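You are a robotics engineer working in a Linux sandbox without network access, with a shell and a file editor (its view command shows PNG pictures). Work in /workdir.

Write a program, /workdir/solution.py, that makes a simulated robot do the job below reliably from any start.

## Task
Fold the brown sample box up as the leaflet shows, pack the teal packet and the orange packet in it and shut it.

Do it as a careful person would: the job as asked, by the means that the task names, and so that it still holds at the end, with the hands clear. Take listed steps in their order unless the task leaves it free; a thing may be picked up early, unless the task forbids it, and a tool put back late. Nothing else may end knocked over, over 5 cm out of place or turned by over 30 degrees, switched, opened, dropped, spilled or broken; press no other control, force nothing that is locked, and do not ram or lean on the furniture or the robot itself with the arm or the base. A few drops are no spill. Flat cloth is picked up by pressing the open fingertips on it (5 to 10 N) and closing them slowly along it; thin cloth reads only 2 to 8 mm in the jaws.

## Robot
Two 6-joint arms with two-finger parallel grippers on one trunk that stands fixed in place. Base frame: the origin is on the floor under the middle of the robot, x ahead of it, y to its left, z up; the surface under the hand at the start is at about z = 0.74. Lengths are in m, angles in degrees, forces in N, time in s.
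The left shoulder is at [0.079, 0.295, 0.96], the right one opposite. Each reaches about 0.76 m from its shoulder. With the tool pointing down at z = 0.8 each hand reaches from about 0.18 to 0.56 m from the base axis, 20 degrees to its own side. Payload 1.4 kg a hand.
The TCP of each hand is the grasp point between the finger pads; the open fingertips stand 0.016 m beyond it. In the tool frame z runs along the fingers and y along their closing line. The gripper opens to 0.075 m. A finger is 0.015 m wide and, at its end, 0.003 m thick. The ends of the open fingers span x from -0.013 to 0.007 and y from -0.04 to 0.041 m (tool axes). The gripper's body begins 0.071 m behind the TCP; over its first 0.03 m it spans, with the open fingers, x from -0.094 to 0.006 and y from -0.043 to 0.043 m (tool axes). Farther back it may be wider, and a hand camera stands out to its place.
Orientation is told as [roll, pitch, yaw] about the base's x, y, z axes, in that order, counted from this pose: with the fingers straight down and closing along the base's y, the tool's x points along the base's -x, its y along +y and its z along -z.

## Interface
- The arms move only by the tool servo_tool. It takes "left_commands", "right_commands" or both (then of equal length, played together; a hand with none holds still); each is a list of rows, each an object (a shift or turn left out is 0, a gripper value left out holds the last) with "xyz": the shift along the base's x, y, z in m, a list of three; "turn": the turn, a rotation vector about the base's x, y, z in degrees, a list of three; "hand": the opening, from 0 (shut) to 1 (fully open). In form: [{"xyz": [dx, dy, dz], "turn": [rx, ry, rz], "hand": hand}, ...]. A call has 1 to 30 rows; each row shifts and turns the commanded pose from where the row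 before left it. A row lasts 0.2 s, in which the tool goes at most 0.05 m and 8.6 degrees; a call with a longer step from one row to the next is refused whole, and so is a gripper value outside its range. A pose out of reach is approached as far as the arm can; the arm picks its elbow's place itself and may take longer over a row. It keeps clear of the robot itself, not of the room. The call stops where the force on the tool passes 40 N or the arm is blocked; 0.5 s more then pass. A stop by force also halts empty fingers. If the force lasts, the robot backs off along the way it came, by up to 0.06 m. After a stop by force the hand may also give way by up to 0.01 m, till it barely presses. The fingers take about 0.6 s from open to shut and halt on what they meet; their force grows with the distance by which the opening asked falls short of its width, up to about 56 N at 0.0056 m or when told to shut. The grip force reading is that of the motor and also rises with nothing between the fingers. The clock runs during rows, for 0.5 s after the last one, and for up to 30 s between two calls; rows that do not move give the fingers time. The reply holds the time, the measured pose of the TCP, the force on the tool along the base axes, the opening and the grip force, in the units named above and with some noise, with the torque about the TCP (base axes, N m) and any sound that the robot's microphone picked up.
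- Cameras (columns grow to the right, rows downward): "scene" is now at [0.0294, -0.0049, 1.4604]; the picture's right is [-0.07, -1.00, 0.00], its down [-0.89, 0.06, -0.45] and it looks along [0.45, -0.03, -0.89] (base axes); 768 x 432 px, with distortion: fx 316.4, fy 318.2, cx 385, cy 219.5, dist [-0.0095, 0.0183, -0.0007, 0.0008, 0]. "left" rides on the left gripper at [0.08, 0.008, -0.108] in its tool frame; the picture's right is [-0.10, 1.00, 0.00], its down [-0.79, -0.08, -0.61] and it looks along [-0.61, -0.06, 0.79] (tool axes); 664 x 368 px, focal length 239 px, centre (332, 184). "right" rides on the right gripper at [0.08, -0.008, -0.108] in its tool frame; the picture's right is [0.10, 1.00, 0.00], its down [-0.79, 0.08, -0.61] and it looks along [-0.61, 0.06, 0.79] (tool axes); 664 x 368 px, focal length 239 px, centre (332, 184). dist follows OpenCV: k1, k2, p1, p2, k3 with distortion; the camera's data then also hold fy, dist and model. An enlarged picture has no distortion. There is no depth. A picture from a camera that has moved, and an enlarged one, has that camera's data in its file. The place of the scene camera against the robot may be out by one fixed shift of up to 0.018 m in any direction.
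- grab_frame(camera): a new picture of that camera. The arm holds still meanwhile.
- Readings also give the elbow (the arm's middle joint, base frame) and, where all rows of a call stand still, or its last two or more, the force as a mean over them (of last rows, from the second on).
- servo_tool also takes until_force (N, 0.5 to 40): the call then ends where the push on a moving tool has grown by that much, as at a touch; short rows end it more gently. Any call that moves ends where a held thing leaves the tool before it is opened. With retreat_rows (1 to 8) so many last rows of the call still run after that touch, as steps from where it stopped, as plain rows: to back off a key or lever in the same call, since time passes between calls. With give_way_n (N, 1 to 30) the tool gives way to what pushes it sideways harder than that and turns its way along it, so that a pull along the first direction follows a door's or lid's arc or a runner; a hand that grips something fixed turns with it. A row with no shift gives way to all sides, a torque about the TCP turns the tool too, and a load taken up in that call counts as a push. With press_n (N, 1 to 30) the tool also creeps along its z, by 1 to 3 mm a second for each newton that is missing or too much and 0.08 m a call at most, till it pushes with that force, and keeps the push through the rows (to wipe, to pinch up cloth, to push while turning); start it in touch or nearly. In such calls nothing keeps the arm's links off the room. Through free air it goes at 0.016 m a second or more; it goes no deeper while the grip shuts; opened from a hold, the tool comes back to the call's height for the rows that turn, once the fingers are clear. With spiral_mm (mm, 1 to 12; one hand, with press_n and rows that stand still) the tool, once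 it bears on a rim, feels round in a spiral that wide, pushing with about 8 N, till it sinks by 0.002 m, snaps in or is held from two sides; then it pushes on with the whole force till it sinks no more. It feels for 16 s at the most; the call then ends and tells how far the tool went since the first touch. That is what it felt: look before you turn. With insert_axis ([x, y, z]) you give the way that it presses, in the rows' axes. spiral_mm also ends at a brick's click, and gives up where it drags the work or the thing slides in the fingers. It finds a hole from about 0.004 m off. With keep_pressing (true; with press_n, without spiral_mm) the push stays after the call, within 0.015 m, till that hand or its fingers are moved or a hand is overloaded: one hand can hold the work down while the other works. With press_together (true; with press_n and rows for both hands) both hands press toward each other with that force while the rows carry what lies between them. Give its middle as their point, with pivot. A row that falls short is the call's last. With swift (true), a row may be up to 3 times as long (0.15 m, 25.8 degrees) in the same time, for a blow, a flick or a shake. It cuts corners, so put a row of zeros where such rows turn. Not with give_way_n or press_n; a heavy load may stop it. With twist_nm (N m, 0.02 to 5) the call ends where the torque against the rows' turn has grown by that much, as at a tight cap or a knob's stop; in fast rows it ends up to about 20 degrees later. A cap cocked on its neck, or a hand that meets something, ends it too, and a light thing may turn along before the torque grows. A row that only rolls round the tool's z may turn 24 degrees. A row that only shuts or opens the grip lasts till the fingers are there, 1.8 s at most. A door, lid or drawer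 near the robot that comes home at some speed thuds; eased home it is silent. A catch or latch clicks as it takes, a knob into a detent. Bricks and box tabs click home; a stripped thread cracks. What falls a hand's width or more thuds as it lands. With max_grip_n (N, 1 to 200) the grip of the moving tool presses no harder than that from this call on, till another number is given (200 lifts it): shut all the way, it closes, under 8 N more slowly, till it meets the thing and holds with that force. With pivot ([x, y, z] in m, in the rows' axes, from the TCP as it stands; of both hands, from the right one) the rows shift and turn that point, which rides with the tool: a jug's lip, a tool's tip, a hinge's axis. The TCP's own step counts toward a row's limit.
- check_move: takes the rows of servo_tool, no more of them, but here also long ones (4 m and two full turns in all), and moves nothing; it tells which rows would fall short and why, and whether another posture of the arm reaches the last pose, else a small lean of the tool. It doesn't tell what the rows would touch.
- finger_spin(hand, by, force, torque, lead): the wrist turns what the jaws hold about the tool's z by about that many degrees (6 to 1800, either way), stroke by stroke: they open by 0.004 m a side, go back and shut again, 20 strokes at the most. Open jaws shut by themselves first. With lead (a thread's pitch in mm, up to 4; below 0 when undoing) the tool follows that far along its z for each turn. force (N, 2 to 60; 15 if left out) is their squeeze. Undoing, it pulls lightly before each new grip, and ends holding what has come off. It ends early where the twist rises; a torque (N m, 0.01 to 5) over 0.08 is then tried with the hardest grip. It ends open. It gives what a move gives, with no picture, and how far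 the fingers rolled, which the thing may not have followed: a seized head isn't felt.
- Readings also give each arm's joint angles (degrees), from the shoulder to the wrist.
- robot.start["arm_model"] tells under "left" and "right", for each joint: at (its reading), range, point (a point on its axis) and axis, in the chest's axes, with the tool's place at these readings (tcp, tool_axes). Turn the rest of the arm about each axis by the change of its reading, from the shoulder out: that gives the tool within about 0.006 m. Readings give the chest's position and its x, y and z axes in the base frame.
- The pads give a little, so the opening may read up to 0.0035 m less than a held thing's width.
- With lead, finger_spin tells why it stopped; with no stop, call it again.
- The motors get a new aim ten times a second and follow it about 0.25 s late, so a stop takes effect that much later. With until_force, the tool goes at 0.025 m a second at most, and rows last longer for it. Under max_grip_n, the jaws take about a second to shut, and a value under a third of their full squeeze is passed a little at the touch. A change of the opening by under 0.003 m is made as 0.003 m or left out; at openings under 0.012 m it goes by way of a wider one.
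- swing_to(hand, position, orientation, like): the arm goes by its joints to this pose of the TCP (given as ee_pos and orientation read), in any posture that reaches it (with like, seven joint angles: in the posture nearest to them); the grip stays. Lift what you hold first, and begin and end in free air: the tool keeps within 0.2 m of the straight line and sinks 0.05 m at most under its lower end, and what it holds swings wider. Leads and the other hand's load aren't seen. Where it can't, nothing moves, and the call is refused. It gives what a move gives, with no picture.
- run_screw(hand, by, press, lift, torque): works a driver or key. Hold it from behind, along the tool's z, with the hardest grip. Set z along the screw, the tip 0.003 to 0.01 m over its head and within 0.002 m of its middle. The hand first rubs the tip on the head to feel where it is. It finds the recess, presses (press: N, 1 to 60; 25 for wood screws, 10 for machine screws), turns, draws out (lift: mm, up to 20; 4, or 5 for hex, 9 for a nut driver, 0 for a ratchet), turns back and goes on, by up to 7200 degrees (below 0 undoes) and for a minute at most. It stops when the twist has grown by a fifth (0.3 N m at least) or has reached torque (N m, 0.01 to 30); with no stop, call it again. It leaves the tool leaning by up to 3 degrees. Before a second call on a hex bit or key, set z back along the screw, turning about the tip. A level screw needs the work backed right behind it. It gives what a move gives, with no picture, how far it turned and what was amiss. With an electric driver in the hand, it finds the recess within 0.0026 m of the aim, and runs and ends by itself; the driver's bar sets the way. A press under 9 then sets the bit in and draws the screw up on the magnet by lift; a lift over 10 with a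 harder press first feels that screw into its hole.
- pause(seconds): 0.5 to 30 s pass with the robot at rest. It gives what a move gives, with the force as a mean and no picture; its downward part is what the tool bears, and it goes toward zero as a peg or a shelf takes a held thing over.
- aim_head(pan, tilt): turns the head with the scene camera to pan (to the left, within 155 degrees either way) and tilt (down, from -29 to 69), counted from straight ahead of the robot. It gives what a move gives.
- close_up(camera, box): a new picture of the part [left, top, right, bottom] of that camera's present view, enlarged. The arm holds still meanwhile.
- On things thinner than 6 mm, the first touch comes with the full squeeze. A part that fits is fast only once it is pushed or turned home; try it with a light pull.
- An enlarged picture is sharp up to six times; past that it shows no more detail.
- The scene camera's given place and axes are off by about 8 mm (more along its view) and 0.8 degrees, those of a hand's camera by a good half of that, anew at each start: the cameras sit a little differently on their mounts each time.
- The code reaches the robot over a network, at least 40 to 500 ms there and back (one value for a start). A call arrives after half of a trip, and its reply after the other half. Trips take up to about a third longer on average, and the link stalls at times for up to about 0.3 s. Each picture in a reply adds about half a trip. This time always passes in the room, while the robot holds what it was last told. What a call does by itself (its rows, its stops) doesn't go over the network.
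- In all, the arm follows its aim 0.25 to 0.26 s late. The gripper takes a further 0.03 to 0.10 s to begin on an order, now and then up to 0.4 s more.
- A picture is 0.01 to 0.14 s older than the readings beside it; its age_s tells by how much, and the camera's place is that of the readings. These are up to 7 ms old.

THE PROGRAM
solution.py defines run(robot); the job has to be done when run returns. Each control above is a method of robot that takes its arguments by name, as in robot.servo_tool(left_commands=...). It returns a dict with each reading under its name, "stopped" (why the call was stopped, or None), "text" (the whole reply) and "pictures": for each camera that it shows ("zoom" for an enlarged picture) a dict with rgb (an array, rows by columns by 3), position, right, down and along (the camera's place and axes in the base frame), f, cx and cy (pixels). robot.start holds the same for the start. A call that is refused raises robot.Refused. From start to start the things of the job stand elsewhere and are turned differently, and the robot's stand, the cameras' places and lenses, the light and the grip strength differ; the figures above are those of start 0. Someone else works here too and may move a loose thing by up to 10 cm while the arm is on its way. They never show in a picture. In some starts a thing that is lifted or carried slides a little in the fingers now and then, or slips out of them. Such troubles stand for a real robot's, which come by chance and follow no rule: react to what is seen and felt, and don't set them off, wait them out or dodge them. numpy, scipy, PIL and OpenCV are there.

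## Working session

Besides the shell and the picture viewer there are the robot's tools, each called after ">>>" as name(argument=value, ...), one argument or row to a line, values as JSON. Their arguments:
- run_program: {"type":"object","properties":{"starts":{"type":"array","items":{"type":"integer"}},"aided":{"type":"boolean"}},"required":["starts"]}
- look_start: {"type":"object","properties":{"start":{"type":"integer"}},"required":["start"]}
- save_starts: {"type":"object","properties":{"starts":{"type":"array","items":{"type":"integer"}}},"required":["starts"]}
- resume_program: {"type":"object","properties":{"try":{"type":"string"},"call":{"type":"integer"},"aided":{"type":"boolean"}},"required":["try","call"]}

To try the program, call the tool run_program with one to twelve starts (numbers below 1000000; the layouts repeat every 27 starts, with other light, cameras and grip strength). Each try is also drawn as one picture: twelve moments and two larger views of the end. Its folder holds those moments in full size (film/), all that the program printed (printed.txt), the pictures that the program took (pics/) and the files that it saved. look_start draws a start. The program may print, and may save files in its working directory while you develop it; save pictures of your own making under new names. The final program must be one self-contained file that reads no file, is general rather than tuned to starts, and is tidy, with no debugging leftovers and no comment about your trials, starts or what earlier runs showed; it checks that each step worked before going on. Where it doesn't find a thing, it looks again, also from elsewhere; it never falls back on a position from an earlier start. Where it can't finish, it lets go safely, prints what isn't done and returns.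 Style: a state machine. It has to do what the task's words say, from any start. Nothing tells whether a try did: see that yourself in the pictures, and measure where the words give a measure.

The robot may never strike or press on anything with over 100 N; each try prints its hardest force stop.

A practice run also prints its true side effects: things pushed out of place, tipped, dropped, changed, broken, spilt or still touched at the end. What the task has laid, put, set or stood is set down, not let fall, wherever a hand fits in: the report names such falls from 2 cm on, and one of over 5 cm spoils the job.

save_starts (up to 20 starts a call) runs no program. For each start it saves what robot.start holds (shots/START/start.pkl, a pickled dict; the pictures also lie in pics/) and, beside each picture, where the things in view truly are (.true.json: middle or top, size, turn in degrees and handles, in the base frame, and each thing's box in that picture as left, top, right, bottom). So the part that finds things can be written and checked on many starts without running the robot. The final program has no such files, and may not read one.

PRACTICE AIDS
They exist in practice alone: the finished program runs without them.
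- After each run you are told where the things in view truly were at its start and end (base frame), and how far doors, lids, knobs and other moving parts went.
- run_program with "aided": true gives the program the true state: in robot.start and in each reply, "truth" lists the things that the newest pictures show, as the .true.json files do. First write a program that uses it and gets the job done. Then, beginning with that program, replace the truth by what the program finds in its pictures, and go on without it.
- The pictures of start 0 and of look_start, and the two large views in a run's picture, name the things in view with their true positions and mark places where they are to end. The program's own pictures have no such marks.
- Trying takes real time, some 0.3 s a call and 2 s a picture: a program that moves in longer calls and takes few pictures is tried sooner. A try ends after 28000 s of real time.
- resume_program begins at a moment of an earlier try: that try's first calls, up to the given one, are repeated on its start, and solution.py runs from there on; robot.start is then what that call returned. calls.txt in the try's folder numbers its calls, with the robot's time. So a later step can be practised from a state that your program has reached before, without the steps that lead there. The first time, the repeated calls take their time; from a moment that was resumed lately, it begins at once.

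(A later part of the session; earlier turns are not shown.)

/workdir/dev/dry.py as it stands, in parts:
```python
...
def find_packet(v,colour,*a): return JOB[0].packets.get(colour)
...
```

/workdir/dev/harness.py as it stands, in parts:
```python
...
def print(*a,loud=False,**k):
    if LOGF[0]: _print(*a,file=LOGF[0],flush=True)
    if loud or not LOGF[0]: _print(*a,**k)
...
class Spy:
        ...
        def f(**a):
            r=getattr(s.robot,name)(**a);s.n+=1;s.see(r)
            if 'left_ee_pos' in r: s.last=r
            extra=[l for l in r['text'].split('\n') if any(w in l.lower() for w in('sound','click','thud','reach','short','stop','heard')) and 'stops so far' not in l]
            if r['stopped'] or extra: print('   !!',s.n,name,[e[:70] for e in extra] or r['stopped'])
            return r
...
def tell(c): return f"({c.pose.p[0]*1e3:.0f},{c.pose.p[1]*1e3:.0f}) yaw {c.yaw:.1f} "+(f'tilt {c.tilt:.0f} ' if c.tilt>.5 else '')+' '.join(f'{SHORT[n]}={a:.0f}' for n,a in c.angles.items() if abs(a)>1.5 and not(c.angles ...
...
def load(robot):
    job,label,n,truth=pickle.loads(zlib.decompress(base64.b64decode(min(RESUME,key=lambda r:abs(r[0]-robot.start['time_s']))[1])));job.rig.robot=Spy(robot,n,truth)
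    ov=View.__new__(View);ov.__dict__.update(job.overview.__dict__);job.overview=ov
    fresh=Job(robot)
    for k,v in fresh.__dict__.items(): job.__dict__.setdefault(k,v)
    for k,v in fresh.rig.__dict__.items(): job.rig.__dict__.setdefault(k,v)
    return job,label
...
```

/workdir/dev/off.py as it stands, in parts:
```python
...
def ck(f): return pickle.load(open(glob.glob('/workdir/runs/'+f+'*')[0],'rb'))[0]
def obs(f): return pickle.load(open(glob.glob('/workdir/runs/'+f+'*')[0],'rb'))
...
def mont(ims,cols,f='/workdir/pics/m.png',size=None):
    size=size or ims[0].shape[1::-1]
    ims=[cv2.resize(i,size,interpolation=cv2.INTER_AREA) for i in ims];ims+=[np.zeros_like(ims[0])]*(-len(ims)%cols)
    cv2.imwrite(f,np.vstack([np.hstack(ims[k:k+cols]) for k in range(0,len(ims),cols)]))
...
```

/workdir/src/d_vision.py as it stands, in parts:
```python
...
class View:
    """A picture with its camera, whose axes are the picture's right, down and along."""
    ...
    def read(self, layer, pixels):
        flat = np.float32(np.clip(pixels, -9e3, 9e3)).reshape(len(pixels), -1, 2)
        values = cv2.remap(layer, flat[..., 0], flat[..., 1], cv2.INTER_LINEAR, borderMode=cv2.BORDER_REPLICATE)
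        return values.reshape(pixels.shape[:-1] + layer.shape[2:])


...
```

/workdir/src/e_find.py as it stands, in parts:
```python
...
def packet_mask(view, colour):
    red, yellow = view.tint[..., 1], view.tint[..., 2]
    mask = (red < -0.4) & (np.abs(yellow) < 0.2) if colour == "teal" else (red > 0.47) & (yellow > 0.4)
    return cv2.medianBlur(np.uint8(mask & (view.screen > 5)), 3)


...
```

```bash
cd /workdir; grep -h "held thing left" runs/07[34]_*/log.txt | cut -c1-120 | head -40; grep -c "held thing left" runs/07[34]_*/log.txt; ls runs/074_start37/film; cat runs/074_start37/*.txt | grep -i "fall\|drop\|slip\|slid" | head
```

```text
   !! 452 servo_tool ['stopped in row 3 (left hand): the held thing left the tool; the comman']
   !! 454 servo_tool ['stopped in row 2 (left hand): the held thing left the tool; the comman']
   !! 462 servo_tool ['stopped in row 1 (left hand): the held thing left the tool; the comman']
TROUBLE [463] lock_front: a move was cut short (stopped in row 1 (left hand): the held thing left the tool; the commande
lock_front: a move was cut short (stopped in row 1 (left hand): the held thing left the tool; the commanded pose is now 
   !! 503 servo_tool ['stopped in row 2 (left hand): the held thing left the tool; the comman']
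TROUBLE [504] lock_front: a move was cut short (stopped in row 2 (left hand): the held thing left the tool; the commande
lock_front: a move was cut short (stopped in row 2 (left hand): the held thing left the tool; the commanded pose is now 
   !! 556 servo_tool ['stopped in row 2 (left hand): the held thing left the tool; the comman']
   !! 563 servo_tool ['stopped in row 1 (left hand): the held thing left the tool; the comman']
TROUBLE [564] lock_front: a move was cut short (stopped in row 1 (left hand): the held thing left the tool; the commande
lock_front: a move was cut short (stopped in row 1 (left hand): the held thing left the tool; the commanded pose is now 
   !! 632 servo_tool ['stopped in row 4 (left hand): the held thing left the tool; the comman']
TROUBLE [633] lock_front: a move was cut short (stopped in row 4 (left hand): the held thing left the tool; the commande
lock_front: a move was cut short (stopped in row 4 (left hand): the held thing left the tool; the commanded pose is now 
   !! 479 servo_tool ['stopped in row 2 (left hand): the held thing left the tool; the comman']
   !! 494 servo_tool ['stopped in row 1 (left hand): the held thing left the tool; the comman']
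TROUBLE [495] lock_front: a move was cut short (stopped in row 1 (left hand): the held thing left the tool; the commande
lock_front: a move was cut short (stopped in row 1 (left hand): the held thing left the tool; the commanded pose is now 
   !! 537 servo_tool ['stopped in row 3 (left hand): the held thing left the tool; the comman']
TROUBLE [538] lock_front: a move was cut short (stopped in row 3 (left hand): the held thing left the tool; the commande
lock_front: a move was cut short (stopped in row 3 (left hand): the held thing left the tool; the commanded pose is now 
   !! 427 servo_tool ['stopped in row 1 (left hand): the held thing left the tool; the comman']
   !! 432 servo_tool ['stopped in row 1 (left hand): the held thing left the tool; the comman']
TROUBLE [433] lock_front: a move was cut short (stopped in row 1 (left hand): the held thing left the tool; the commande
lock_front: a move was cut short (stopped in row 1 (left hand): the held thing left the tool; the commanded pose is now 
   !! 665 servo_tool ['stopped in row 1 (left hand): the held thing left the tool; the comman']
   !! 671 servo_tool ['heard: click, click', 'stopped in row 1 (left hand): the held thing left the tool; the comman']
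TROUBLE [672] lock_front: a move was cut short (stopped in row 1 (left hand): the held thing left the tool; the commande
lock_front: a move was cut short (stopped in row 1 (left hand): the held thing left the tool; the commanded pose is now 
   !! 450 servo_tool ['stopped in row 1 (left hand): the held thing left the tool; the comman']
   !! 502 servo_tool ['stopped in row 2 (left hand): the held thing left the tool; the comman']
TROUBLE [503] lock_front: a move was cut short (stopped in row 2 (left hand): the held thing left the tool; the commande
lock_front: a move was cut short (stopped in row 2 (left hand): the held thing left the tool; the commanded pose is now 
   !! 548 servo_tool ['stopped in row 2 (left hand): the held thing left the tool; the comman']
TROUBLE [549] lock_front: a move was cut short (stopped in row 2 (left hand): the held thing left the tool; the commande
lock_front: a move was cut short (stopped in row 2 (left hand): the held thing left the tool; the commanded pose is now 
   !! 433 servo_tool ['stopped in row 2 (left hand): the held thing left the tool; the comman']
   !! 438 servo_tool ['stopped in row 2 (left hand): the held thing left the tool; the comman']
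TROUBLE [439] lock_front: a move was cut short (stopped in row 2 (left hand): the held thing left the tool; the commande
runs/073_start1/log.txt:8
runs/073_start11/log.txt:7
runs/073_start14/log.txt:7
runs/073_start2/log.txt:4
runs/073_start3/log.txt:0
runs/073_start4/log.txt:4
runs/073_start5/log.txt:7
runs/073_start7/log.txt:4
runs/074_start27/log.txt:1
runs/074_start33/log.txt:3
runs/074_start35/log.txt:0
runs/074_start36/log.txt:2
runs/074_start37/log.txt:5
runs/074_start38/log.txt:1
runs/074_start39/log.txt:2
runs/074_start40/log.txt:3
runs/074_start42/log.txt:1
runs/074_start47/log.txt:2
runs/074_start50/log.txt:4
runs/074_start53/log.txt:2
00_0s.png
01_46s.png
02_114s.png
03_166s.png
04_232s.png
05_427s.png
06_607s.png
07_952s.png
08_1114s.png
09_1300s.png
10_1606s.png
11_1835s.png
```

```bash
cd /workdir; cat mont.py; python3 - <<'E'
import cv2,numpy as np
d='runs/074_start37/pics/'
ims=[cv2.resize(cv2.imread(d+f+'.png'),(664,368)) for f in['907_zoom','910_left','916_left','930_zoom','934_zoom','935_left']]
cv2.imwrite('pics/m.png',np.vstack([np.hstack(ims[k:k+2]) for k in(0,2,4)]))
E
```

```text
import sys
from PIL import Image
def mont(files,out,cols=2,scale=1.0):
    ims=[Image.open(f).convert('RGB') for f in files]
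    ims=[i.resize((int(i.width*scale),int(i.height*scale)),Image.LANCZOS) for i in ims]
    w=max(i.width for i in ims);h=max(i.height for i in ims)
    rows=(len(ims)+cols-1)//cols
    M=Image.new('RGB',(w*cols,h*rows))
    for k,i in enumerate(ims): M.paste(i,((k%cols)*w,(k//cols)*h))
    M.save(out)
if __name__=='__main__':
    mont(sys.argv[4:],sys.argv[1],int(sys.argv[2]),float(sys.argv[3]))
```

View /workdir/pics/m.png

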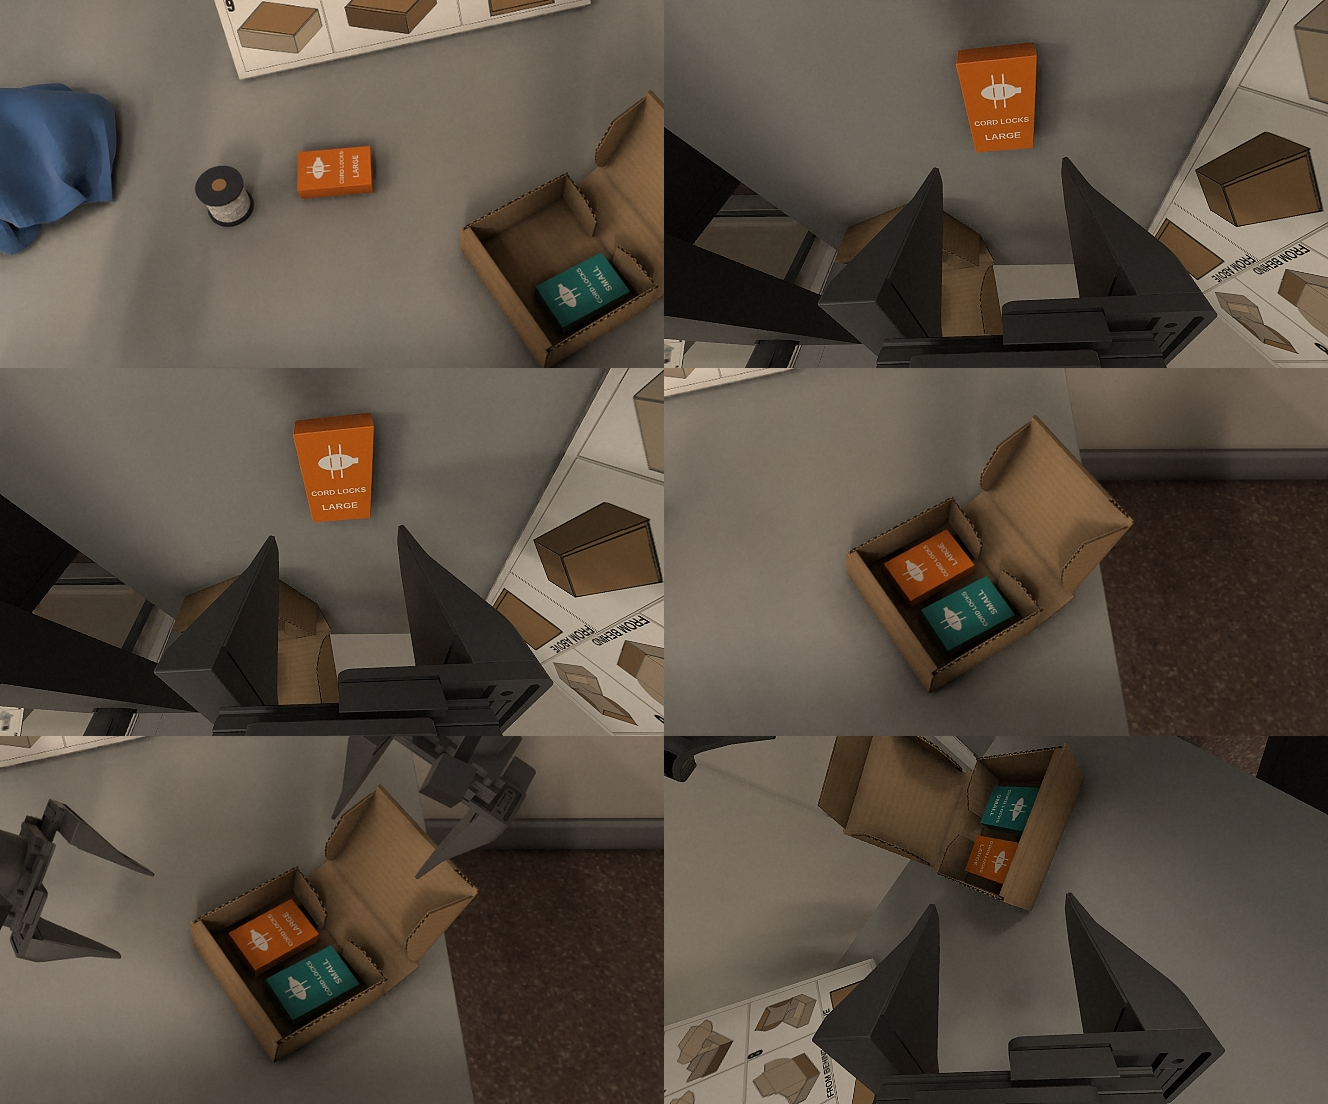

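```bash
cd /workdir; python3 - <<'E'
import cv2,numpy as np,json,glob
print([o for o in json.load(open(glob.glob('shots/0/pics/*scene.true.json')[0])) if 'packet' in str(o)[:80]] if isinstance(json.load(open(glob.glob('shots/0/pics/*scene.true.json')[0])),list) else json.load(open(glob.glob('shots/0/pics/*scene.true.json')[0])).keys())
d='runs/074_start36/pics/'
ims=[cv2.resize(cv2.imread(glob.glob(d+f+'_*.png')[0]),(664,368)) for f in['963','964','965','986','987','988']]
cv2.imwrite('pics/m.png',np.vstack([np.hstack(ims[k:k+2]) for k in(0,2,4)]))
E
awk '/=== .* (pack|draw_near)/{f=1} f' runs/074_start27/log.txt | head -50 | cut -c1-200
```

```text
dict_keys(['time_s', 'things'])
=== 728 t=1368 real=1774 pack (398,-64) yaw -28.2 b=36 l=38 fl=52 w+=103 w-=100
 [734] carry to [ 0.38  -0.026] -15
 [734] pinch right side+ (23, 0, -30, 1)
 [739] look m=0.60/464 moved 0,0 err -10.0 -5.6 -0.7 be-=90/94 r[,1,-1,,1]
 [752] look m=0.62/453 moved 6,0 err -9.8 -6.3 -0.4 be-=90/94 r[-1,,1,-1]
   ?? settle right left 2.6mm 0.3deg [-0.1  0.  -0.4  0.1  0.   0. ] elbow 72.0
      hist 2.1 err [ 0.1 -0.3 -0.2] lag [0.2 0.2 0.2] way [ 1.  -1.  -0.5]
      hist 2.6 err [-0.  -0.1 -0.5] lag [-1.3  0.7  0.4] way [-1.  1.  1.]
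      hist 3.3 err [-0.1  0.6  0. ] lag [-1.   0.1  0.3] way [-0.8  1.   1. ]
      hist 2.7 err [-0.1  0.5 -0.2] lag [ 0.3 -0.4  0.5] way [ 1.  -1.   0.8]
      hist 3.1 err [ 0.  -0.4 -0.1] lag [0.3 0.  0.4] way [ 1. -1.  1.]
      hist 3.4 err [ 0.  -0.5  0. ] lag [0.1 0.6 0.3] way [0.8 1.  0.8]
 [778] look m=0.56/377 moved 0,0 err -9.9 -6.3 -0.5 be-=90/94 r[,1,-3,,0]
   ?? settle right left 0.9mm 0.3deg [-0.   0.  -0.1  0.3  0.  -0.1] elbow 102.0
      hist 2.2 err [ 0.  -0.2  0.9] lag [ 0.3  0.5 -0.7] way [ 1.  -1.  -0.6]
      hist 1.4 err [ 0.  -0.3  0.7] lag [ 0.   0.9 -0.6] way [ 0.8  1.  -1. ]
      hist 1.2 err [ 0.1 -0.2  0. ] lag [-0.2  1.1 -0.6] way [ 0.6  1.  -1. ]
      hist 1.2 err [-0.2  0.5 -0.4] lag [-1.5  0.6 -0.1] way [-1.   1.  -0.8]
      hist 3.4 err [-0.1  0.6 -0.2] lag [ 0.3 -0.1  0.7] way [ 1. -1.  1.]
      hist 3.3 err [ 0.2  0.2 -0. ] lag [ 0.1 -0.3  0.7] way [ 1. -1.  1.]
 [792] look m=0.62/370 moved 5,1 err -9.9 -6.6 -0.4 be-=90/94 r[,0,,0,-2]
=== 795 t=1468 real=1875 pack (400,-24) yaw -13.0 b=36 l=38 fl=52 w+=103 w-=100
=== 798 t=1470 real=1877 draw_near (400,-24) yaw -13.0 b=36 l=38 fl=52 w+=103 w-=100
=== 806 t=1486 real=1890 pack (400,-24) yaw -12.8 b=36 l=38 fl=52 w+=103 w-=100
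 [809] carry to [ 0.38  -0.026] -150
 [809] pinch right side+ (29, 0, -15, 1)
 [814] look m=0.64/470 moved 0,0 err -9.7 -6.5 -0.4 be-=90/94 r[,1,-2,,0]
 [829] look m=0.54/238 moved 0,1 err -7.9 -7.0 -0.6 be-=90/94 r[,2,,2,-1]
TROUBLE [831] pack: the orange packet is not where it was ['pick_up']
     l err [-4.  -1.2 -2.6] [ 0.1  1.2 -0.4] w 0.07 F [1.9, 0.4, 2.4]
     r err [ 0.5  3.  -0.1] [-0.1 -0.1  0.1] w 0.034 F [0.9, -0.3, -3.0]
pack: the orange packet is not where it was
=== 831 t=1534 real=1948 recover (388,-20) yaw -148.2 b=37 l=37 fl=52 w+=103 w-=100
 [844] look m=0.53/650 moved 0,0 err -8.3 -6.7 -0.8 be-=90/94 l[2,2,0] r[-1,,0,,0]
=== 844 t=1565 real=1985 pack (388,-20) yaw -148.2 b=37 l=37 fl=52 w+=103 w-=100
TROUBLE [851] pack: the orange packet is not where it was ['pick_up']
     l err [-4.5  0.7 -1.4] [ 0.   1.2 -0.4] w 0.07 F [0.0, -0.8, 1.3]
     r err [-1.   3.9 -2.2] [-0.4  0.4 -0.1] w 0.075 F [4.2, -2.9, 2.1]
pack: the orange packet is not where it was
=== 851 t=1587 real=2001 recover (388,-20) yaw -148.2 b=37 l=37 fl=52 w+=103 w-=100
 [863] look m=0.53/735 moved 0,0 err -8.3 -6.6 -0.9 be-=90/94 l[1,2,0] r[,0,-1,,0]
=== 863 t=1607 real=2029 pack (388,-20) yaw -148.2 b=37 l=37 fl=52 w+=103 w-=100
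TROUBLE [869] pack: the orange packet is not where it was ['pick_up']
     l err [-4.  -1.7 -2. ] [-0.2  1.3 -0.3] w 0.07 F [1.0, 0.1, 2.0]
     r err [ 0.1  2.5 -2.6] [-0.3 -0.   0.1] w 0.075 F [-2.4, 3.5, -1.7]
pack: the orange packet is not where it was
=== 869 t=1625 real=2042 recover (388,-20) yaw -148.2 b=37 l=37 fl=52 w+=103 w-=100
 [881] look m=0.48/758 moved 0,0 err -8.3 -6.6 -0.8 be-=90/94 l[1,1,0] r[,1,,0,-1]
=== 881 t=1648 real=2069 pack (388,-20) yaw -148.2 b=37 l=37 fl=52 w+=103 w-=100
TROUBLE [887] pack: the orange packet is not where it was ['pick_up']
```

View /workdir/pics/m.png

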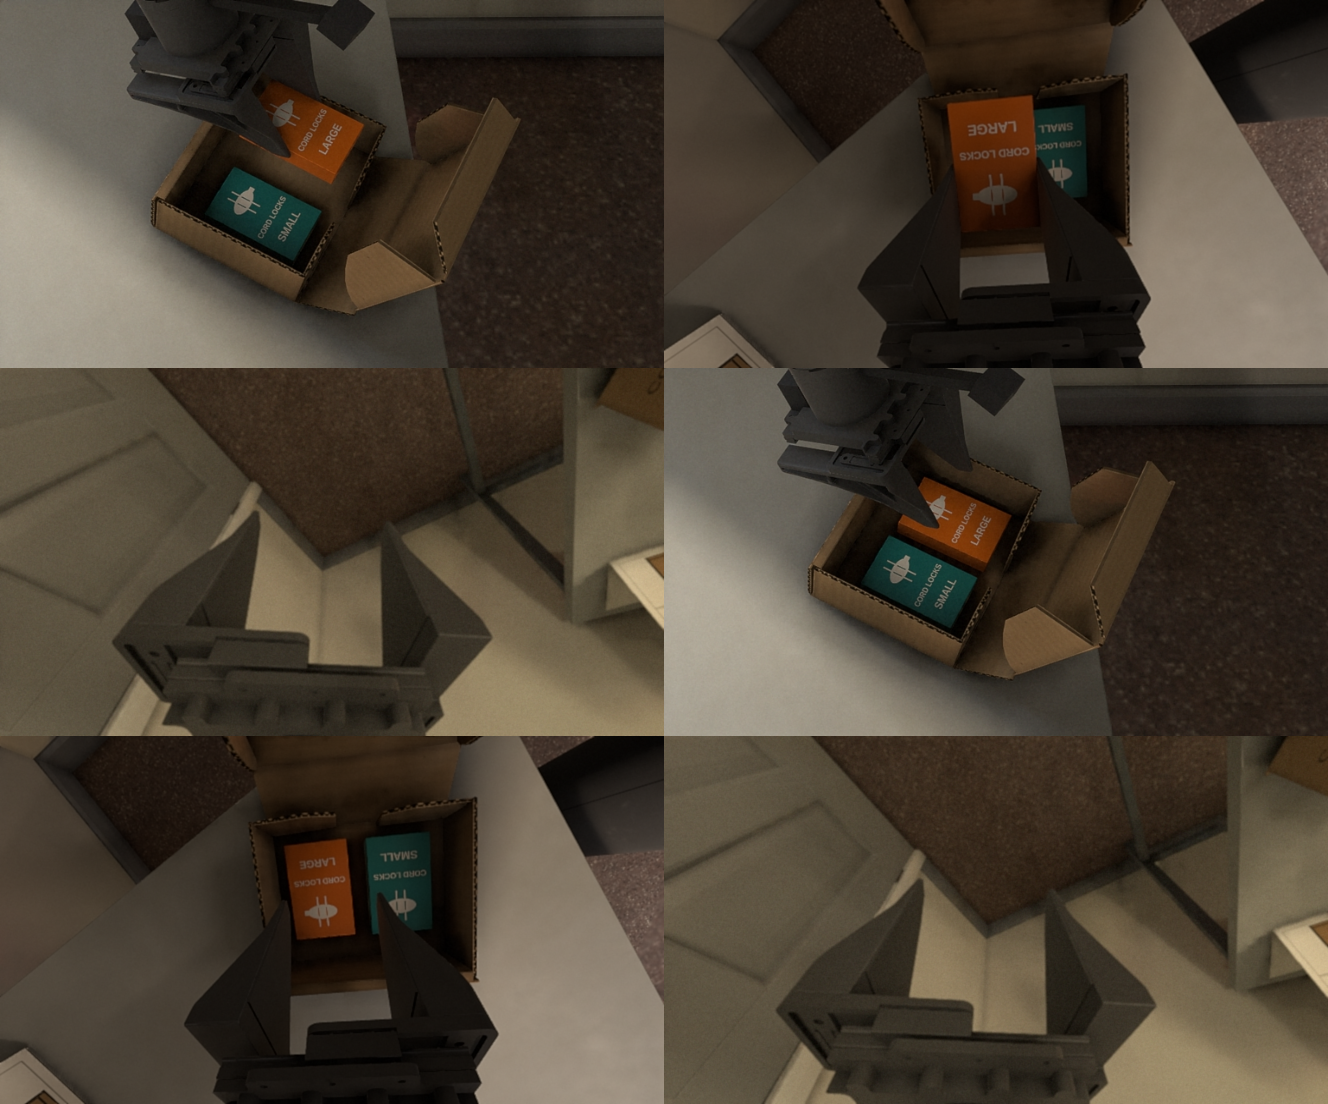

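```bash
cd /workdir; python3 - <<'E'
import cv2,numpy as np,json,glob
d='runs/074_start27/pics/'
print(sorted(f.split('/')[-1] for f in glob.glob(d+'8[5-9]*.png')+glob.glob(d+'90*.png')))
ims=[cv2.resize(cv2.imread(glob.glob(d+f+'_*.png')[0]),(664,368)) for f in['888','908']]
cv2.imwrite('pics/m.png',np.hstack(ims))
print([t for t in json.load(open(glob.glob('shots/0/pics/*scene.true.json')[0]))['things'] if 'packet' in t['name']])
E
```

```text
['851_zoom.png', '854_zoom.png', '865_zoom.png', '868_zoom.png', '869_left.png', '870_right.png', '884_zoom.png', '885_left.png', '886_right.png', '888_left.png', '893_scene.png', '894_zoom.png', '895_zoom.png', '899_zoom.png', '900_left.png', '901_right.png', '905_zoom.png', '908_left.png']
[{'name': 'teal packet', 'centre': [0.317, 0.179, 0.749], 'size': [0.048, 0.075, 0.018], 'yaw': -1.0, 'tilt': 0, 'foot_top_z': [0.74, 0.758], 'box': [291, 234, 324, 257]}, {'name': 'orange packet', 'centre': [0.532, 0.175, 0.749], 'size': [0.048, 0.075, 0.018], 'yaw': -48.0, 'tilt': 0, 'foot_top_z': [0.74, 0.758], 'box': [297, 158, 328, 188]}]
```

View /workdir/pics/m.png

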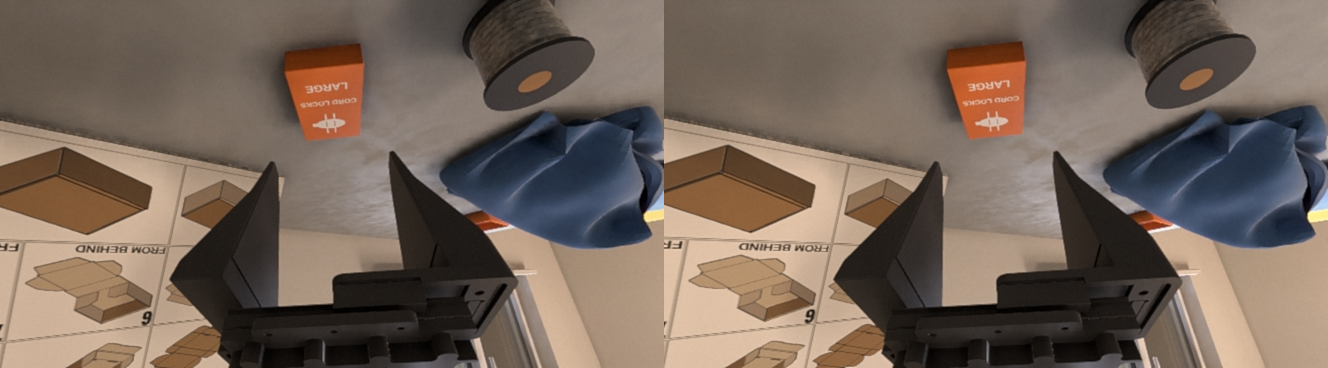

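```bash
cd /workdir; cat runs/074_start27/pics/888_left.json | head -c 600; echo; cat > /tmp/t.py <<'E'
exec(open('/workdir/dev/off.py').read())
job=ck('074_start27/ck_0831')
print(job.rig.greys)
d='/workdir/runs/074_start27/pics/888_left'
p=json.load(open(d+'.json'));p['rgb']=cv2.imread(d+'.png')[...,::-1].copy()
v=View(p,job.rig.greys['left']);print(v.grey)
for y in range(48,142,8): print(y,v.rgb[y,300:360:12].tolist(),v.tint[y,345].round(2),v.tint[y,305].round(2))
m=packet_mask(v,'orange');cv2.imwrite('/workdir/pics/m.png',np.hstack([v.rgb[...,::-1],cv2.cvtColor(m*255,cv2.COLOR_GRAY2BGR)]))
print(find_packet(v,'orange'))
E
python3 /tmp/t.py
```

```text
{"position": [0.4425, 0.1641, 0.8774], "right": [-0.5835, 0.81, 0.0581], "down": [0.3473, 0.1843, 0.9195], "along": [0.7341, 0.5567, -0.3888], "f": 239.2, "cx": 332.0, "cy": 184.0, "age_s": 0.036}
{'scene': array([0.108, 0.11 ], dtype=float32), 'left': array([0.134, 0.14 ], dtype=float32), 'right': array([0.077, 0.079], dtype=float32)}
[0.122 0.124]
48 [[68, 54, 46], [66, 40, 29], [71, 32, 12], [79, 34, 8], [80, 33, 7]] [3.57 0.67 0.99] [4.06 0.18 0.07]
56 [[89, 37, 9], [94, 43, 14], [91, 38, 9], [94, 41, 11], [91, 40, 11]] [3.7  0.66 0.94] [3.68 0.66 0.93]
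64 [[98, 44, 12], [102, 45, 15], [100, 43, 11], [106, 41, 6], [138, 61, 22]] [4.01 0.68 0.88] [3.77 0.66 0.94]
72 [[182, 87, 41], [187, 91, 43], [190, 92, 46], [189, 94, 49], [188, 95, 54]] [4.6  0.56 0.45] [4.53 0.59 0.57]
80 [[177, 85, 39], [186, 89, 42], [187, 92, 46], [184, 90, 46], [183, 91, 52]] [4.64 0.5  0.37] [4.53 0.58 0.57]
88 [[180, 86, 38], [204, 157, 134], [213, 162, 138], [205, 157, 135], [174, 92, 59]] [4.95 0.29 0.11] [4.72 0.44 0.35]
96 [[188, 90, 41], [190, 92, 46], [184, 90, 47], [181, 90, 50], [177, 91, 55]] [4.61 0.53 0.36] [4.56 0.59 0.58]
104 [[201, 124, 87], [182, 120, 91], [188, 116, 87], [183, 109, 77], [174, 91, 58]] [4.68 0.46 0.27] [4.9  0.3  0.16]
112 [[185, 90, 45], [184, 90, 46], [178, 89, 52], [178, 91, 55], [182, 94, 59]] [4.64 0.52 0.34] [4.56 0.57 0.54]
120 [[165, 89, 56], [181, 88, 47], [196, 154, 135], [205, 178, 161], [183, 96, 61]] [4.77 0.39 0.19] [4.55 0.58 0.51]
128 [[114, 93, 84], [175, 88, 49], [178, 121, 96], [181, 127, 105], [185, 98, 64]] [4.67 0.51 0.29] [4.53 0.57 0.5 ]
136 [[119, 109, 99], [178, 88, 49], [181, 91, 55], [178, 98, 69], [171, 111, 91]] [4.78 0.33 0.09] [4.62 0.41 0.22]
None
```

```bash
cd /workdir; for s in 39 47; do echo "#### $s"; awk '/=== .* shut/{f=1} f' runs/074_start$s/log.txt | grep -v "hist" | head -24 | cut -c1-200; done; grep -h "look.* b=.*l=" runs/07[34]_*/log.txt | grep "b=[89]" | grep -v "l=[89]" | cut -c1-120
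```

```text
#### 39
=== 878 t=1623 real=1982 shut (383,-52) yaw -30.0 b=33 l=39 fl=51 w+=100 w-=103
 [884] look m=0.58/559 moved 1,0 err 3.5 5.7 0.5 be-=90/83 fl=55/51 l[,2,,1,-1] r[1,0,1]
 [902] look m=0.56/362 moved 21,2 err 4.2 5.5 0.5 b=85/84 l=56/57 fl=55/51 l[-1,,4,,0] r[2,1,0]
TROUBLE [902] shut: a wing has caught on the side of the box []
     l err [ 1.5 -1.5  1.6] [-0.2 -0.2  0.2] w 0.0694 F [5.3, -1.0, -1.2]
     r err [ 0.5 -2.6  2.6] [-0.1 -0.4  0.4] w 0.0 F [-3.9, -2.1, 0.6]
shut: a wing has caught on the side of the box
=== 902 t=1661 real=2032 recover (373,-71) yaw -28.2 b=84 l=57 fl=51 w+=100 w-=103
 [915] look m=0.30/449 moved 1,0 err -1.4 16.4 90.4 be-=90/85 b=89/46 l=64/40 fl=64/51 l[,3,,3,-4] r[-1,-1,,3]
=== 915 t=1688 real=2061 shut (353,-106) yaw -23.5 b=46 l=40 fl=51 w+=100 w-=103
 [915] carry to [ 0.38  -0.045] 30
TROUBLE [915] shut: the left hand has no good grip on the side- ['team_up', 'arrange', 'carry', 'carry', 'grasp']
     l err [-1.7 -2.5  0.2] [ 0.   0.4 -0.2] w 0.075 F [-2.4, 0.7, 1.1]
     r err [ 3.4 -1.7  3.8] [-0.8 -1.   0.1] w 0.0747 F [5.4, -4.8, -1.1]
shut: the left hand has no good grip on the side-
=== 915 t=1688 real=2062 recover (353,-106) yaw -23.5 b=46 l=40 fl=51 w+=100 w-=103
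 [924] look m=0.22/434 moved 2,5 err 24.3 49.6 178.9 be-=90/85 b=88/46 l=63/40 fl=64/51 w+=90/100 l[,2,,2,-3] r[3,2,6]
TROUBLE [924] recover: the carton does not look as it should ['look']
     l err [-2.5 -2.6  0.3] [ 0.1  0.3 -0.1] w 0.075 F [-1.8, 0.2, 1.1]
     r err [ 5.9 -0.7  2.1] [-0.7 -0.8 -0.5] w 0.0747 F [0.8, -1.1, 3.8]
recover: the carton does not look as it should
=== 924 t=1708 real=2082 recover (353,-106) yaw -23.6 b=46 l=40 fl=51 w+=100 w-=103
 [933] look m=0.16/443 moved 0,1 err 29.1 54.2 173.5 be-=90/85 b=86/46 l=63/40 fl=67/51 w+=88/100 l[2,0,0] r[-1,-4,,1]
TROUBLE [933] recover: the carton does not look as it should ['look']
#### 47
=== 833 t=1655 real=2059 shut (384,-156) yaw 179.3 b=38 l=38 fl=54 w+=98 w-=102
 [839] look m=0.53/572 moved 0,0 err -4.2 -2.1 -0.3 be-=90/86 fl=58/54 w+=103/98 l[4,0,0] r[,2,-1,-2]
 [858] look m=0.52/391 moved 15,0 err -4.3 -1.4 -0.1 b=87/86 l=54/54 fl=58/54 w+=103/98 l[-1,,1,,1] r[-2,-1,,1]
TROUBLE [858] shut: a wing has caught on the side of the box []
     l err [-2.2  2.3  3.9] [ 0.1  0.3 -0.3] w 0.0 F [-5.2, 8.1, -1.1]
     r err [-1.9 -1.5 -0.4] [0.4 0.2 0.1] w 0.0699 F [0.9, -1.2, -2.5]
shut: a wing has caught on the side of the box
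=== 858 t=1698 real=2114 recover (383,-141) yaw 179.3 b=86 l=54 fl=54 w+=98 w-=102
 [871] look m=0.13/477 moved 2,0 err 17.4 -89.6 -41.7 b=89/49 l=58/39 fl=58/54 l[-1,,2,-2] r[-1,-3,-3]
TROUBLE [871] recover: the carton does not look as it should ['look']
     l err [ 2.4 -0.9  3.8] [-0.7 -1.2  0.1] w 0.0751 F [0.9, 1.0, 2.4]
     r err [-4.   0.5 -2.1] [-0.1  0.9  0.4] w 0.0751 F [0.4, -1.2, 1.2]
recover: the carton does not look as it should
=== 871 t=1727 real=2141 recover (383,-118) yaw 179.3 b=49 l=39 fl=54 w+=98 w-=102
 [880] look m=0.14/463 moved 0,1 err 16.7 -89.1 -41.8 b=89/49 l=57/39 fl=59/54 w+=103/98 l[,0,,3,-1] r[,3,-4,,0]
TROUBLE [880] recover: the carton does not look as it should ['look']
     l err [ 1.1 -1.8  2.8] [-0.5 -0.9  0.1] w 0.0751 F [-3.2, 3.2, 2.3]
     r err [-0.9  2.2 -2. ] [ 0.   0.9 -0.2] w 0.0751 F [-0.5, 0.2, 3.1]
recover: the carton does not look as it should
=== 880 t=1750 real=2160 recover (383,-118) yaw 179.3 b=49 l=39 fl=54 w+=98 w-=102
 [889] look m=0.11/479 moved 29,1 err 41.0 -112.6 136.0 b=90/49 l=58/39 fl=59/54 w+=104/98 l[-3,-3,,2] r[-3,,1,-3]
TROUBLE [889] recover: the carton does not look as it should ['look']
     l err [ 1.2 -0.8  1.8] [-0.5 -1.1 -0.1] w 0.0751 F [6.0, -2.7, -1.5]
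     r err [ 0.3 -1.7  0.3] [-0.1 -0.2  0.1] w 0.0751 F [-3.2, 1.7, 0.5]
 [1015] look m=0.57/390 moved 14,3 err 3.3 2.1 0.5 b=85/86 l=59/57 l[-1,,0,,2] r[-2,-2,,0]
 [1092] look m=0.56/402 moved 14,2 err -9.1 -2.2 -0.3 b=87/88 l=59/57 l[0,2,2] r[-2,,0,-2]
 [926] look m=0.59/266 moved 19,1 err -2.8 5.4 0.0 t=82/86 i=98/94 b=90/88 l=56/57 w+=104/99 l[2,2,1] r[-4,,0,-1]
 [891] look m=0.61/330 moved 13,2 err -10.0 -0.1 0.2 b=92/90 l=57/58 l[,2,-1,,2] r[-3,,0,-1]
 [1160] look m=0.64/329 moved 15,3 err -3.8 -11.0 -2.1 b=92/90 l=56/57 w-=103/98 l[1,0,1] r[-4,-3,,0]
 [958] look m=0.63/328 moved 14,2 err 5.2 7.7 1.4 b=91/90 l=57/58 w-=101/98 l[1,1,1] r[-3,-1,,1]
 [903] look m=0.60/354 moved 17,3 err 7.4 -7.5 -1.1 b=88/86 l=58/58 l[,3,-1,,1] r[-3,-1,-1]
 [986] look m=0.55/323 moved 11,1 err 14.7 -2.9 -0.5 b=92/90 l=56/56 w-=103/99 l[,0,,5,-2] r[2,1,0]
 [960] look m=0.57/389 moved 12,2 err 2.7 3.2 0.6 t=82/90 i=98/90 b=89/90 l=58/56 w-=103/100 l[-1,,2,,3] r[,0,-1,,0]
 [909] look m=0.60/334 moved 18,1 err 7.2 1.2 0.6 b=89/88 l=55/56 l[0,0,2] r[,1,-1,,3]
 [1010] look m=0.56/370 moved 14,0 err -8.3 -3.6 -1.0 be-=90/94 b=92/90 l=60/60 l[-4,-1,-3] r[-1,,1,,1]
 [902] look m=0.56/362 moved 21,2 err 4.2 5.5 0.5 b=85/84 l=56/57 fl=55/51 l[-1,,4,,0] r[2,1,0]
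 [915] look m=0.30/449 moved 1,0 err -1.4 16.4 90.4 be-=90/85 b=89/46 l=64/40 fl=64/51 l[,3,,3,-4] r[-1,-1,,3]
 [924] look m=0.22/434 moved 2,5 err 24.3 49.6 178.9 be-=90/85 b=88/46 l=63/40 fl=64/51 w+=90/100 l[,2,,2,-3] r[3,2,6]
 [933] look m=0.16/443 moved 0,1 err 29.1 54.2 173.5 be-=90/85 b=86/46 l=63/40 fl=67/51 w+=88/100 l[2,0,0] r[-1,-4,,1]
 [835] look m=0.62/329 moved 10,2 err 4.1 -6.5 -0.5 b=92/90 l=59/60 w-=104/99 l[1,0,2] r[-2,-1,-1]
 [858] look m=0.52/391 moved 15,0 err -4.3 -1.4 -0.1 b=87/86 l=54/54 fl=58/54 w+=103/98 l[-1,,1,,1] r[-2,-1,,1]
 [871] look m=0.13/477 moved 2,0 err 17.4 -89.6 -41.7 b=89/49 l=58/39 fl=58/54 l[-1,,2,-2] r[-1,-3,-3]
 [880] look m=0.14/463 moved 0,1 err 16.7 -89.1 -41.8 b=89/49 l=57/39 fl=59/54 w+=103/98 l[,0,,3,-1] r[,3,-4,,0]
 [889] look m=0.11/479 moved 29,1 err 41.0 -112.6 136.0 b=90/49 l=58/39 fl=59/54 w+=104/98 l[-3,-3,,2] r[-3,,1,-3]
 [898] look m=0.12/479 moved 1,1 err 16.0 -88.3 -41.4 b=89/49 l=59/39 fl=58/54 w+=103/98 l[,0,-1,,1] r[-2,-1,-4]
 [907] look m=0.11/516 moved 1,1 err 21.0 -93.7 134.3 b=88/49 l=61/39 fl=59/54 w+=103/98 l[,1,,2,-2] r[,1,-1,,0]
 [868] look m=0.56/348 moved 13,3 err 3.0 7.6 1.2 b=92/90 l=53/54 w+=104/100 l[2,0,1] r[-2,-2,-1]
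 [894] look m=0.56/345 moved 16,4 err -1.1 4.8 1.2 b=89/88 l=57/57 l[3,2,2] r[-2,-4,-1]
```

```bash
cd /workdir; grep -v hist runs/074_start35/log.txt | head -40 | cut -c1-200;  grep -v hist runs/074_start42/log.txt | tail -22 | cut -c1-220
```

```text
=== 6 t=5 real=9 calibrate (347,-4) yaw -75.0 
  cal 19 L [ 0.2 -0.7  1.4 -0.5 -0.9  1.1] [-0.8 -0.8  0.5] R [-1.3  0.1  1.   1.   1.1 -0.2] [ 0.5 -2.7 -8. ] head [ 4.3 -3.8 -2. ] miss [0.5 2.9 2.9 2.4 1.2 2.8 2.5 3.1 2.3 2.  2.1 3.  2.9 1.7 1.4 1
 [47] blank (342,-4) yaw -75.1  | T (347,-4) yaw -75.0 
=== 47 t=98 real=106 first_side (347,-4) yaw -75.0 
 [57] look m=0.45/531 moved 5,2 err -6.3 -0.2 -0.1 r[0,2,1]
=== 57 t=120 real=130 first_side (391,-74) yaw -77.1 
 [68] look m=0.44/534 moved 7,0 err -5.7 -0.3 -0.4 r[1,2,1]
=== 68 t=136 real=151 first_side (397,-84) yaw -76.7 
 [68] pinch right side+ (23, 0, -10, 1)
 [73] look m=0.46/436 moved 0,0 err -5.8 -0.2 -0.4 r[2,0,2]
 [91] look m=0.47/454 moved 4,0 err -5.7 -0.2 -0.3 s+=50/51 r[-2,,4,-1]
=== 91 t=166 real=201 second_side (397,-50) yaw -76.7 s+=51
 [91] pinch right side+ (23, 0, -15, 1)
 [96] look m=0.51/451 moved 0,0 err -5.7 -0.4 -0.3 r[1,3,1]
 [108] look m=0.50/621 moved 6,5 err -6.5 -0.2 -0.2 s+=39/39 l[-2,,1,,1] r[1,0,0]
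TROUBLE [108] second_side: the left hand has no good grip on the side- ['grasp']
     l err [ 1.4 -0.4 -0.8] [ 0.1 -0.1 -0.1] w 0.0751 F [-7.4, 1.7, -1.5]
     r err [ 1.2 -0.7 -2.5] [-0.5 -0.6  0.3] w 0.0022 F [-5.9, 0.8, 0.0]
second_side: the left hand has no good grip on the side-
=== 108 t=187 real=230 recover (410,-47) yaw -75.7 tilt 17 s+=39
 [121] look m=0.47/738 moved 0,0 err -5.6 -0.3 -0.3 l[0,1,1] r[2,1,1]
=== 121 t=214 real=259 second_side (402,-45) yaw -76.2 s+=39
 [121] carry to [ 0.38 -0.1 ] -80
TROUBLE [121] second_side: the right hand has no good grip on the side+ ['arrange', 'carry', 'carry', 'grasp']
     l err [ 0.5  0.7 -1.5] [0.2 0.2 0.2] w 0.0751 F [-1.5, 0.1, 1.4]
     r err [ 0.6 -1.6  0.5] [0.1 0.1 0.1] w 0.0751 F [-9.6, 0.3, 1.0]
second_side: the right hand has no good grip on the side+
=== 121 t=214 real=260 recover (402,-45) yaw -76.2 s+=39
 [130] look m=0.47/670 moved 0,0 err -5.6 -0.3 -0.3 l[0,2,0] r[2,1,1]
=== 130 t=234 real=282 second_side (402,-45) yaw -76.2 s+=39
 [130] carry to [ 0.38 -0.1 ] -80
TROUBLE [130] second_side: the right hand has no good grip on the side+ ['arrange', 'carry', 'carry', 'grasp']
     l err [-0.4  2.9 -2.4] [ 0.3  0.  -0.2] w 0.0751 F [0.4, 1.4, 2.4]
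     r err [ 0.6 -0.9  0.1] [-0.2  0.5  0. ] w 0.0751 F [3.7, -3.0, 0.8]
second_side: the right hand has no good grip on the side+
=== 130 t=234 real=283 recover (402,-45) yaw -76.2 s+=39
 [139] look m=0.46/685 moved 0,0 err -5.7 -0.4 -0.3 l[0,2,0] r[2,1,1]
=== 139 t=255 real=306 second_side (402,-45) yaw -76.2 s+=39
 [139] carry to [ 0.38 -0.1 ] -80
TROUBLE [139] second_side: the right hand has no good grip on the side+ ['arrange', 'carry', 'carry', 'grasp']
 [705] pinch left flap (22, -5, 45, -1)
 [710] look m=0.64/425 moved 5,6 err -11.6 0.2 0.1 l[,0,-2,,4] r[,1,-1,,1]
 [729] look m=0.59/544 moved 3,1 err -11.3 0.3 -0.0 fl=56/52 l[-1,-2,-3] r[-1,,0,,0]
=== 729 t=1595 real=1926 bend_lid (398,-169) yaw -55.3 b=38 fl=52 w+=98 w-=103
 [729] carry to [ 0.38  -0.158] -165
 [729] pinch right side+ (23, 0, 0, 1)
 [734] look m=0.62/430 moved 0,0 err -11.0 0.0 0.1 r[,1,-3,,3]
 [748] look m=0.55/296 moved 3,0 err -10.6 0.3 0.5 r[-1,,0,-1]
 [748] pinch right wing+ (19, 0, 60, -1)
 [754] look m=0.65/394 moved 0,0 err -10.6 0.2 0.3 fl=56/52 r[,3,-2,,1]
 [761] held 15 (394,-172) yaw -166.1 tilt 37 b=37 l=68 fl=52 w+=98 w-=103
 [768] look m=0.65/317 moved 2,2 err -10.5 0.3 0.2 l=38/38 fl=56/52 r[-1,-1,-1]
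=== 768 t=1702 real=2074 pack (392,-162) yaw -167.4 b=38 l=38 fl=52 w+=98 w-=103
 [774] carry to [ 0.38  -0.078] 150
 [774] pinch right side+ (23, -25, -15, -1)
 [780] look m=0.67/217 moved 2,0 err -11.9 0.8 0.4 fl=56/52 r[1,0,1]
 [794] look m=0.70/258 moved 4,1 err -10.8 0.3 0.0 fl=56/52 r[,0,-2,-2]
CRASH TypeError("unsupported operand type(s) for @: 'NoneType' and 'Pose'") ['step:2339', 'spied:2472', 'pack:2151', 'pick_up:2178', 'begin:1645', 'sweep:1254', 'on:1250']
     l err [-1.  -2.   2.3] [ 0.1 -0.3  0.1] w 0.075 F [1.9, 1.5, 1.1]
     r err [ 0.3 -1.5 -0. ] [-0.5  0.2 -0.3] w 0.034 F [-3.7, -5.4, -2.0]
TRUE [89.5, 81.3, 97.7, 37.7, 37.5, 52.3] [[48.0, -122.0, 7.0], [186.0, -162.0, 7.0]]
END 794 real=2124 survey calibrate first_sidex3 second_side recover square_sidex2 turn_earx4 raise_front lock_front raise_back raise_wingx2 square_wing lay_flat bend_flap bend_lid | (381,-80) yaw 149.0 b=37 l=38 fl=56 w+
```

```bash
cd /workdir; cat > /tmp/t.py <<'E'
exec(open('/workdir/dev/off.py').read())
ims=[]
for f in('074_start39/obs_0902','074_start47/obs_0858','074_start37/obs_0909'):
    o=obs(f);ims+=[v.rgb[...,::-1] for v in o[0]];print(tell(o[4]))
mont(ims,3,size=(664,368))
E
python3 /tmp/t.py
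```

```text
(373,-71) yaw -28.2 b=84 l=57 fl=51 w+=100 w-=103
(383,-141) yaw 179.3 b=86 l=54 fl=54 w+=98 w-=102
(358,-53) yaw -149.5 b=88 l=56 fl=53 w+=100 w-=99
```

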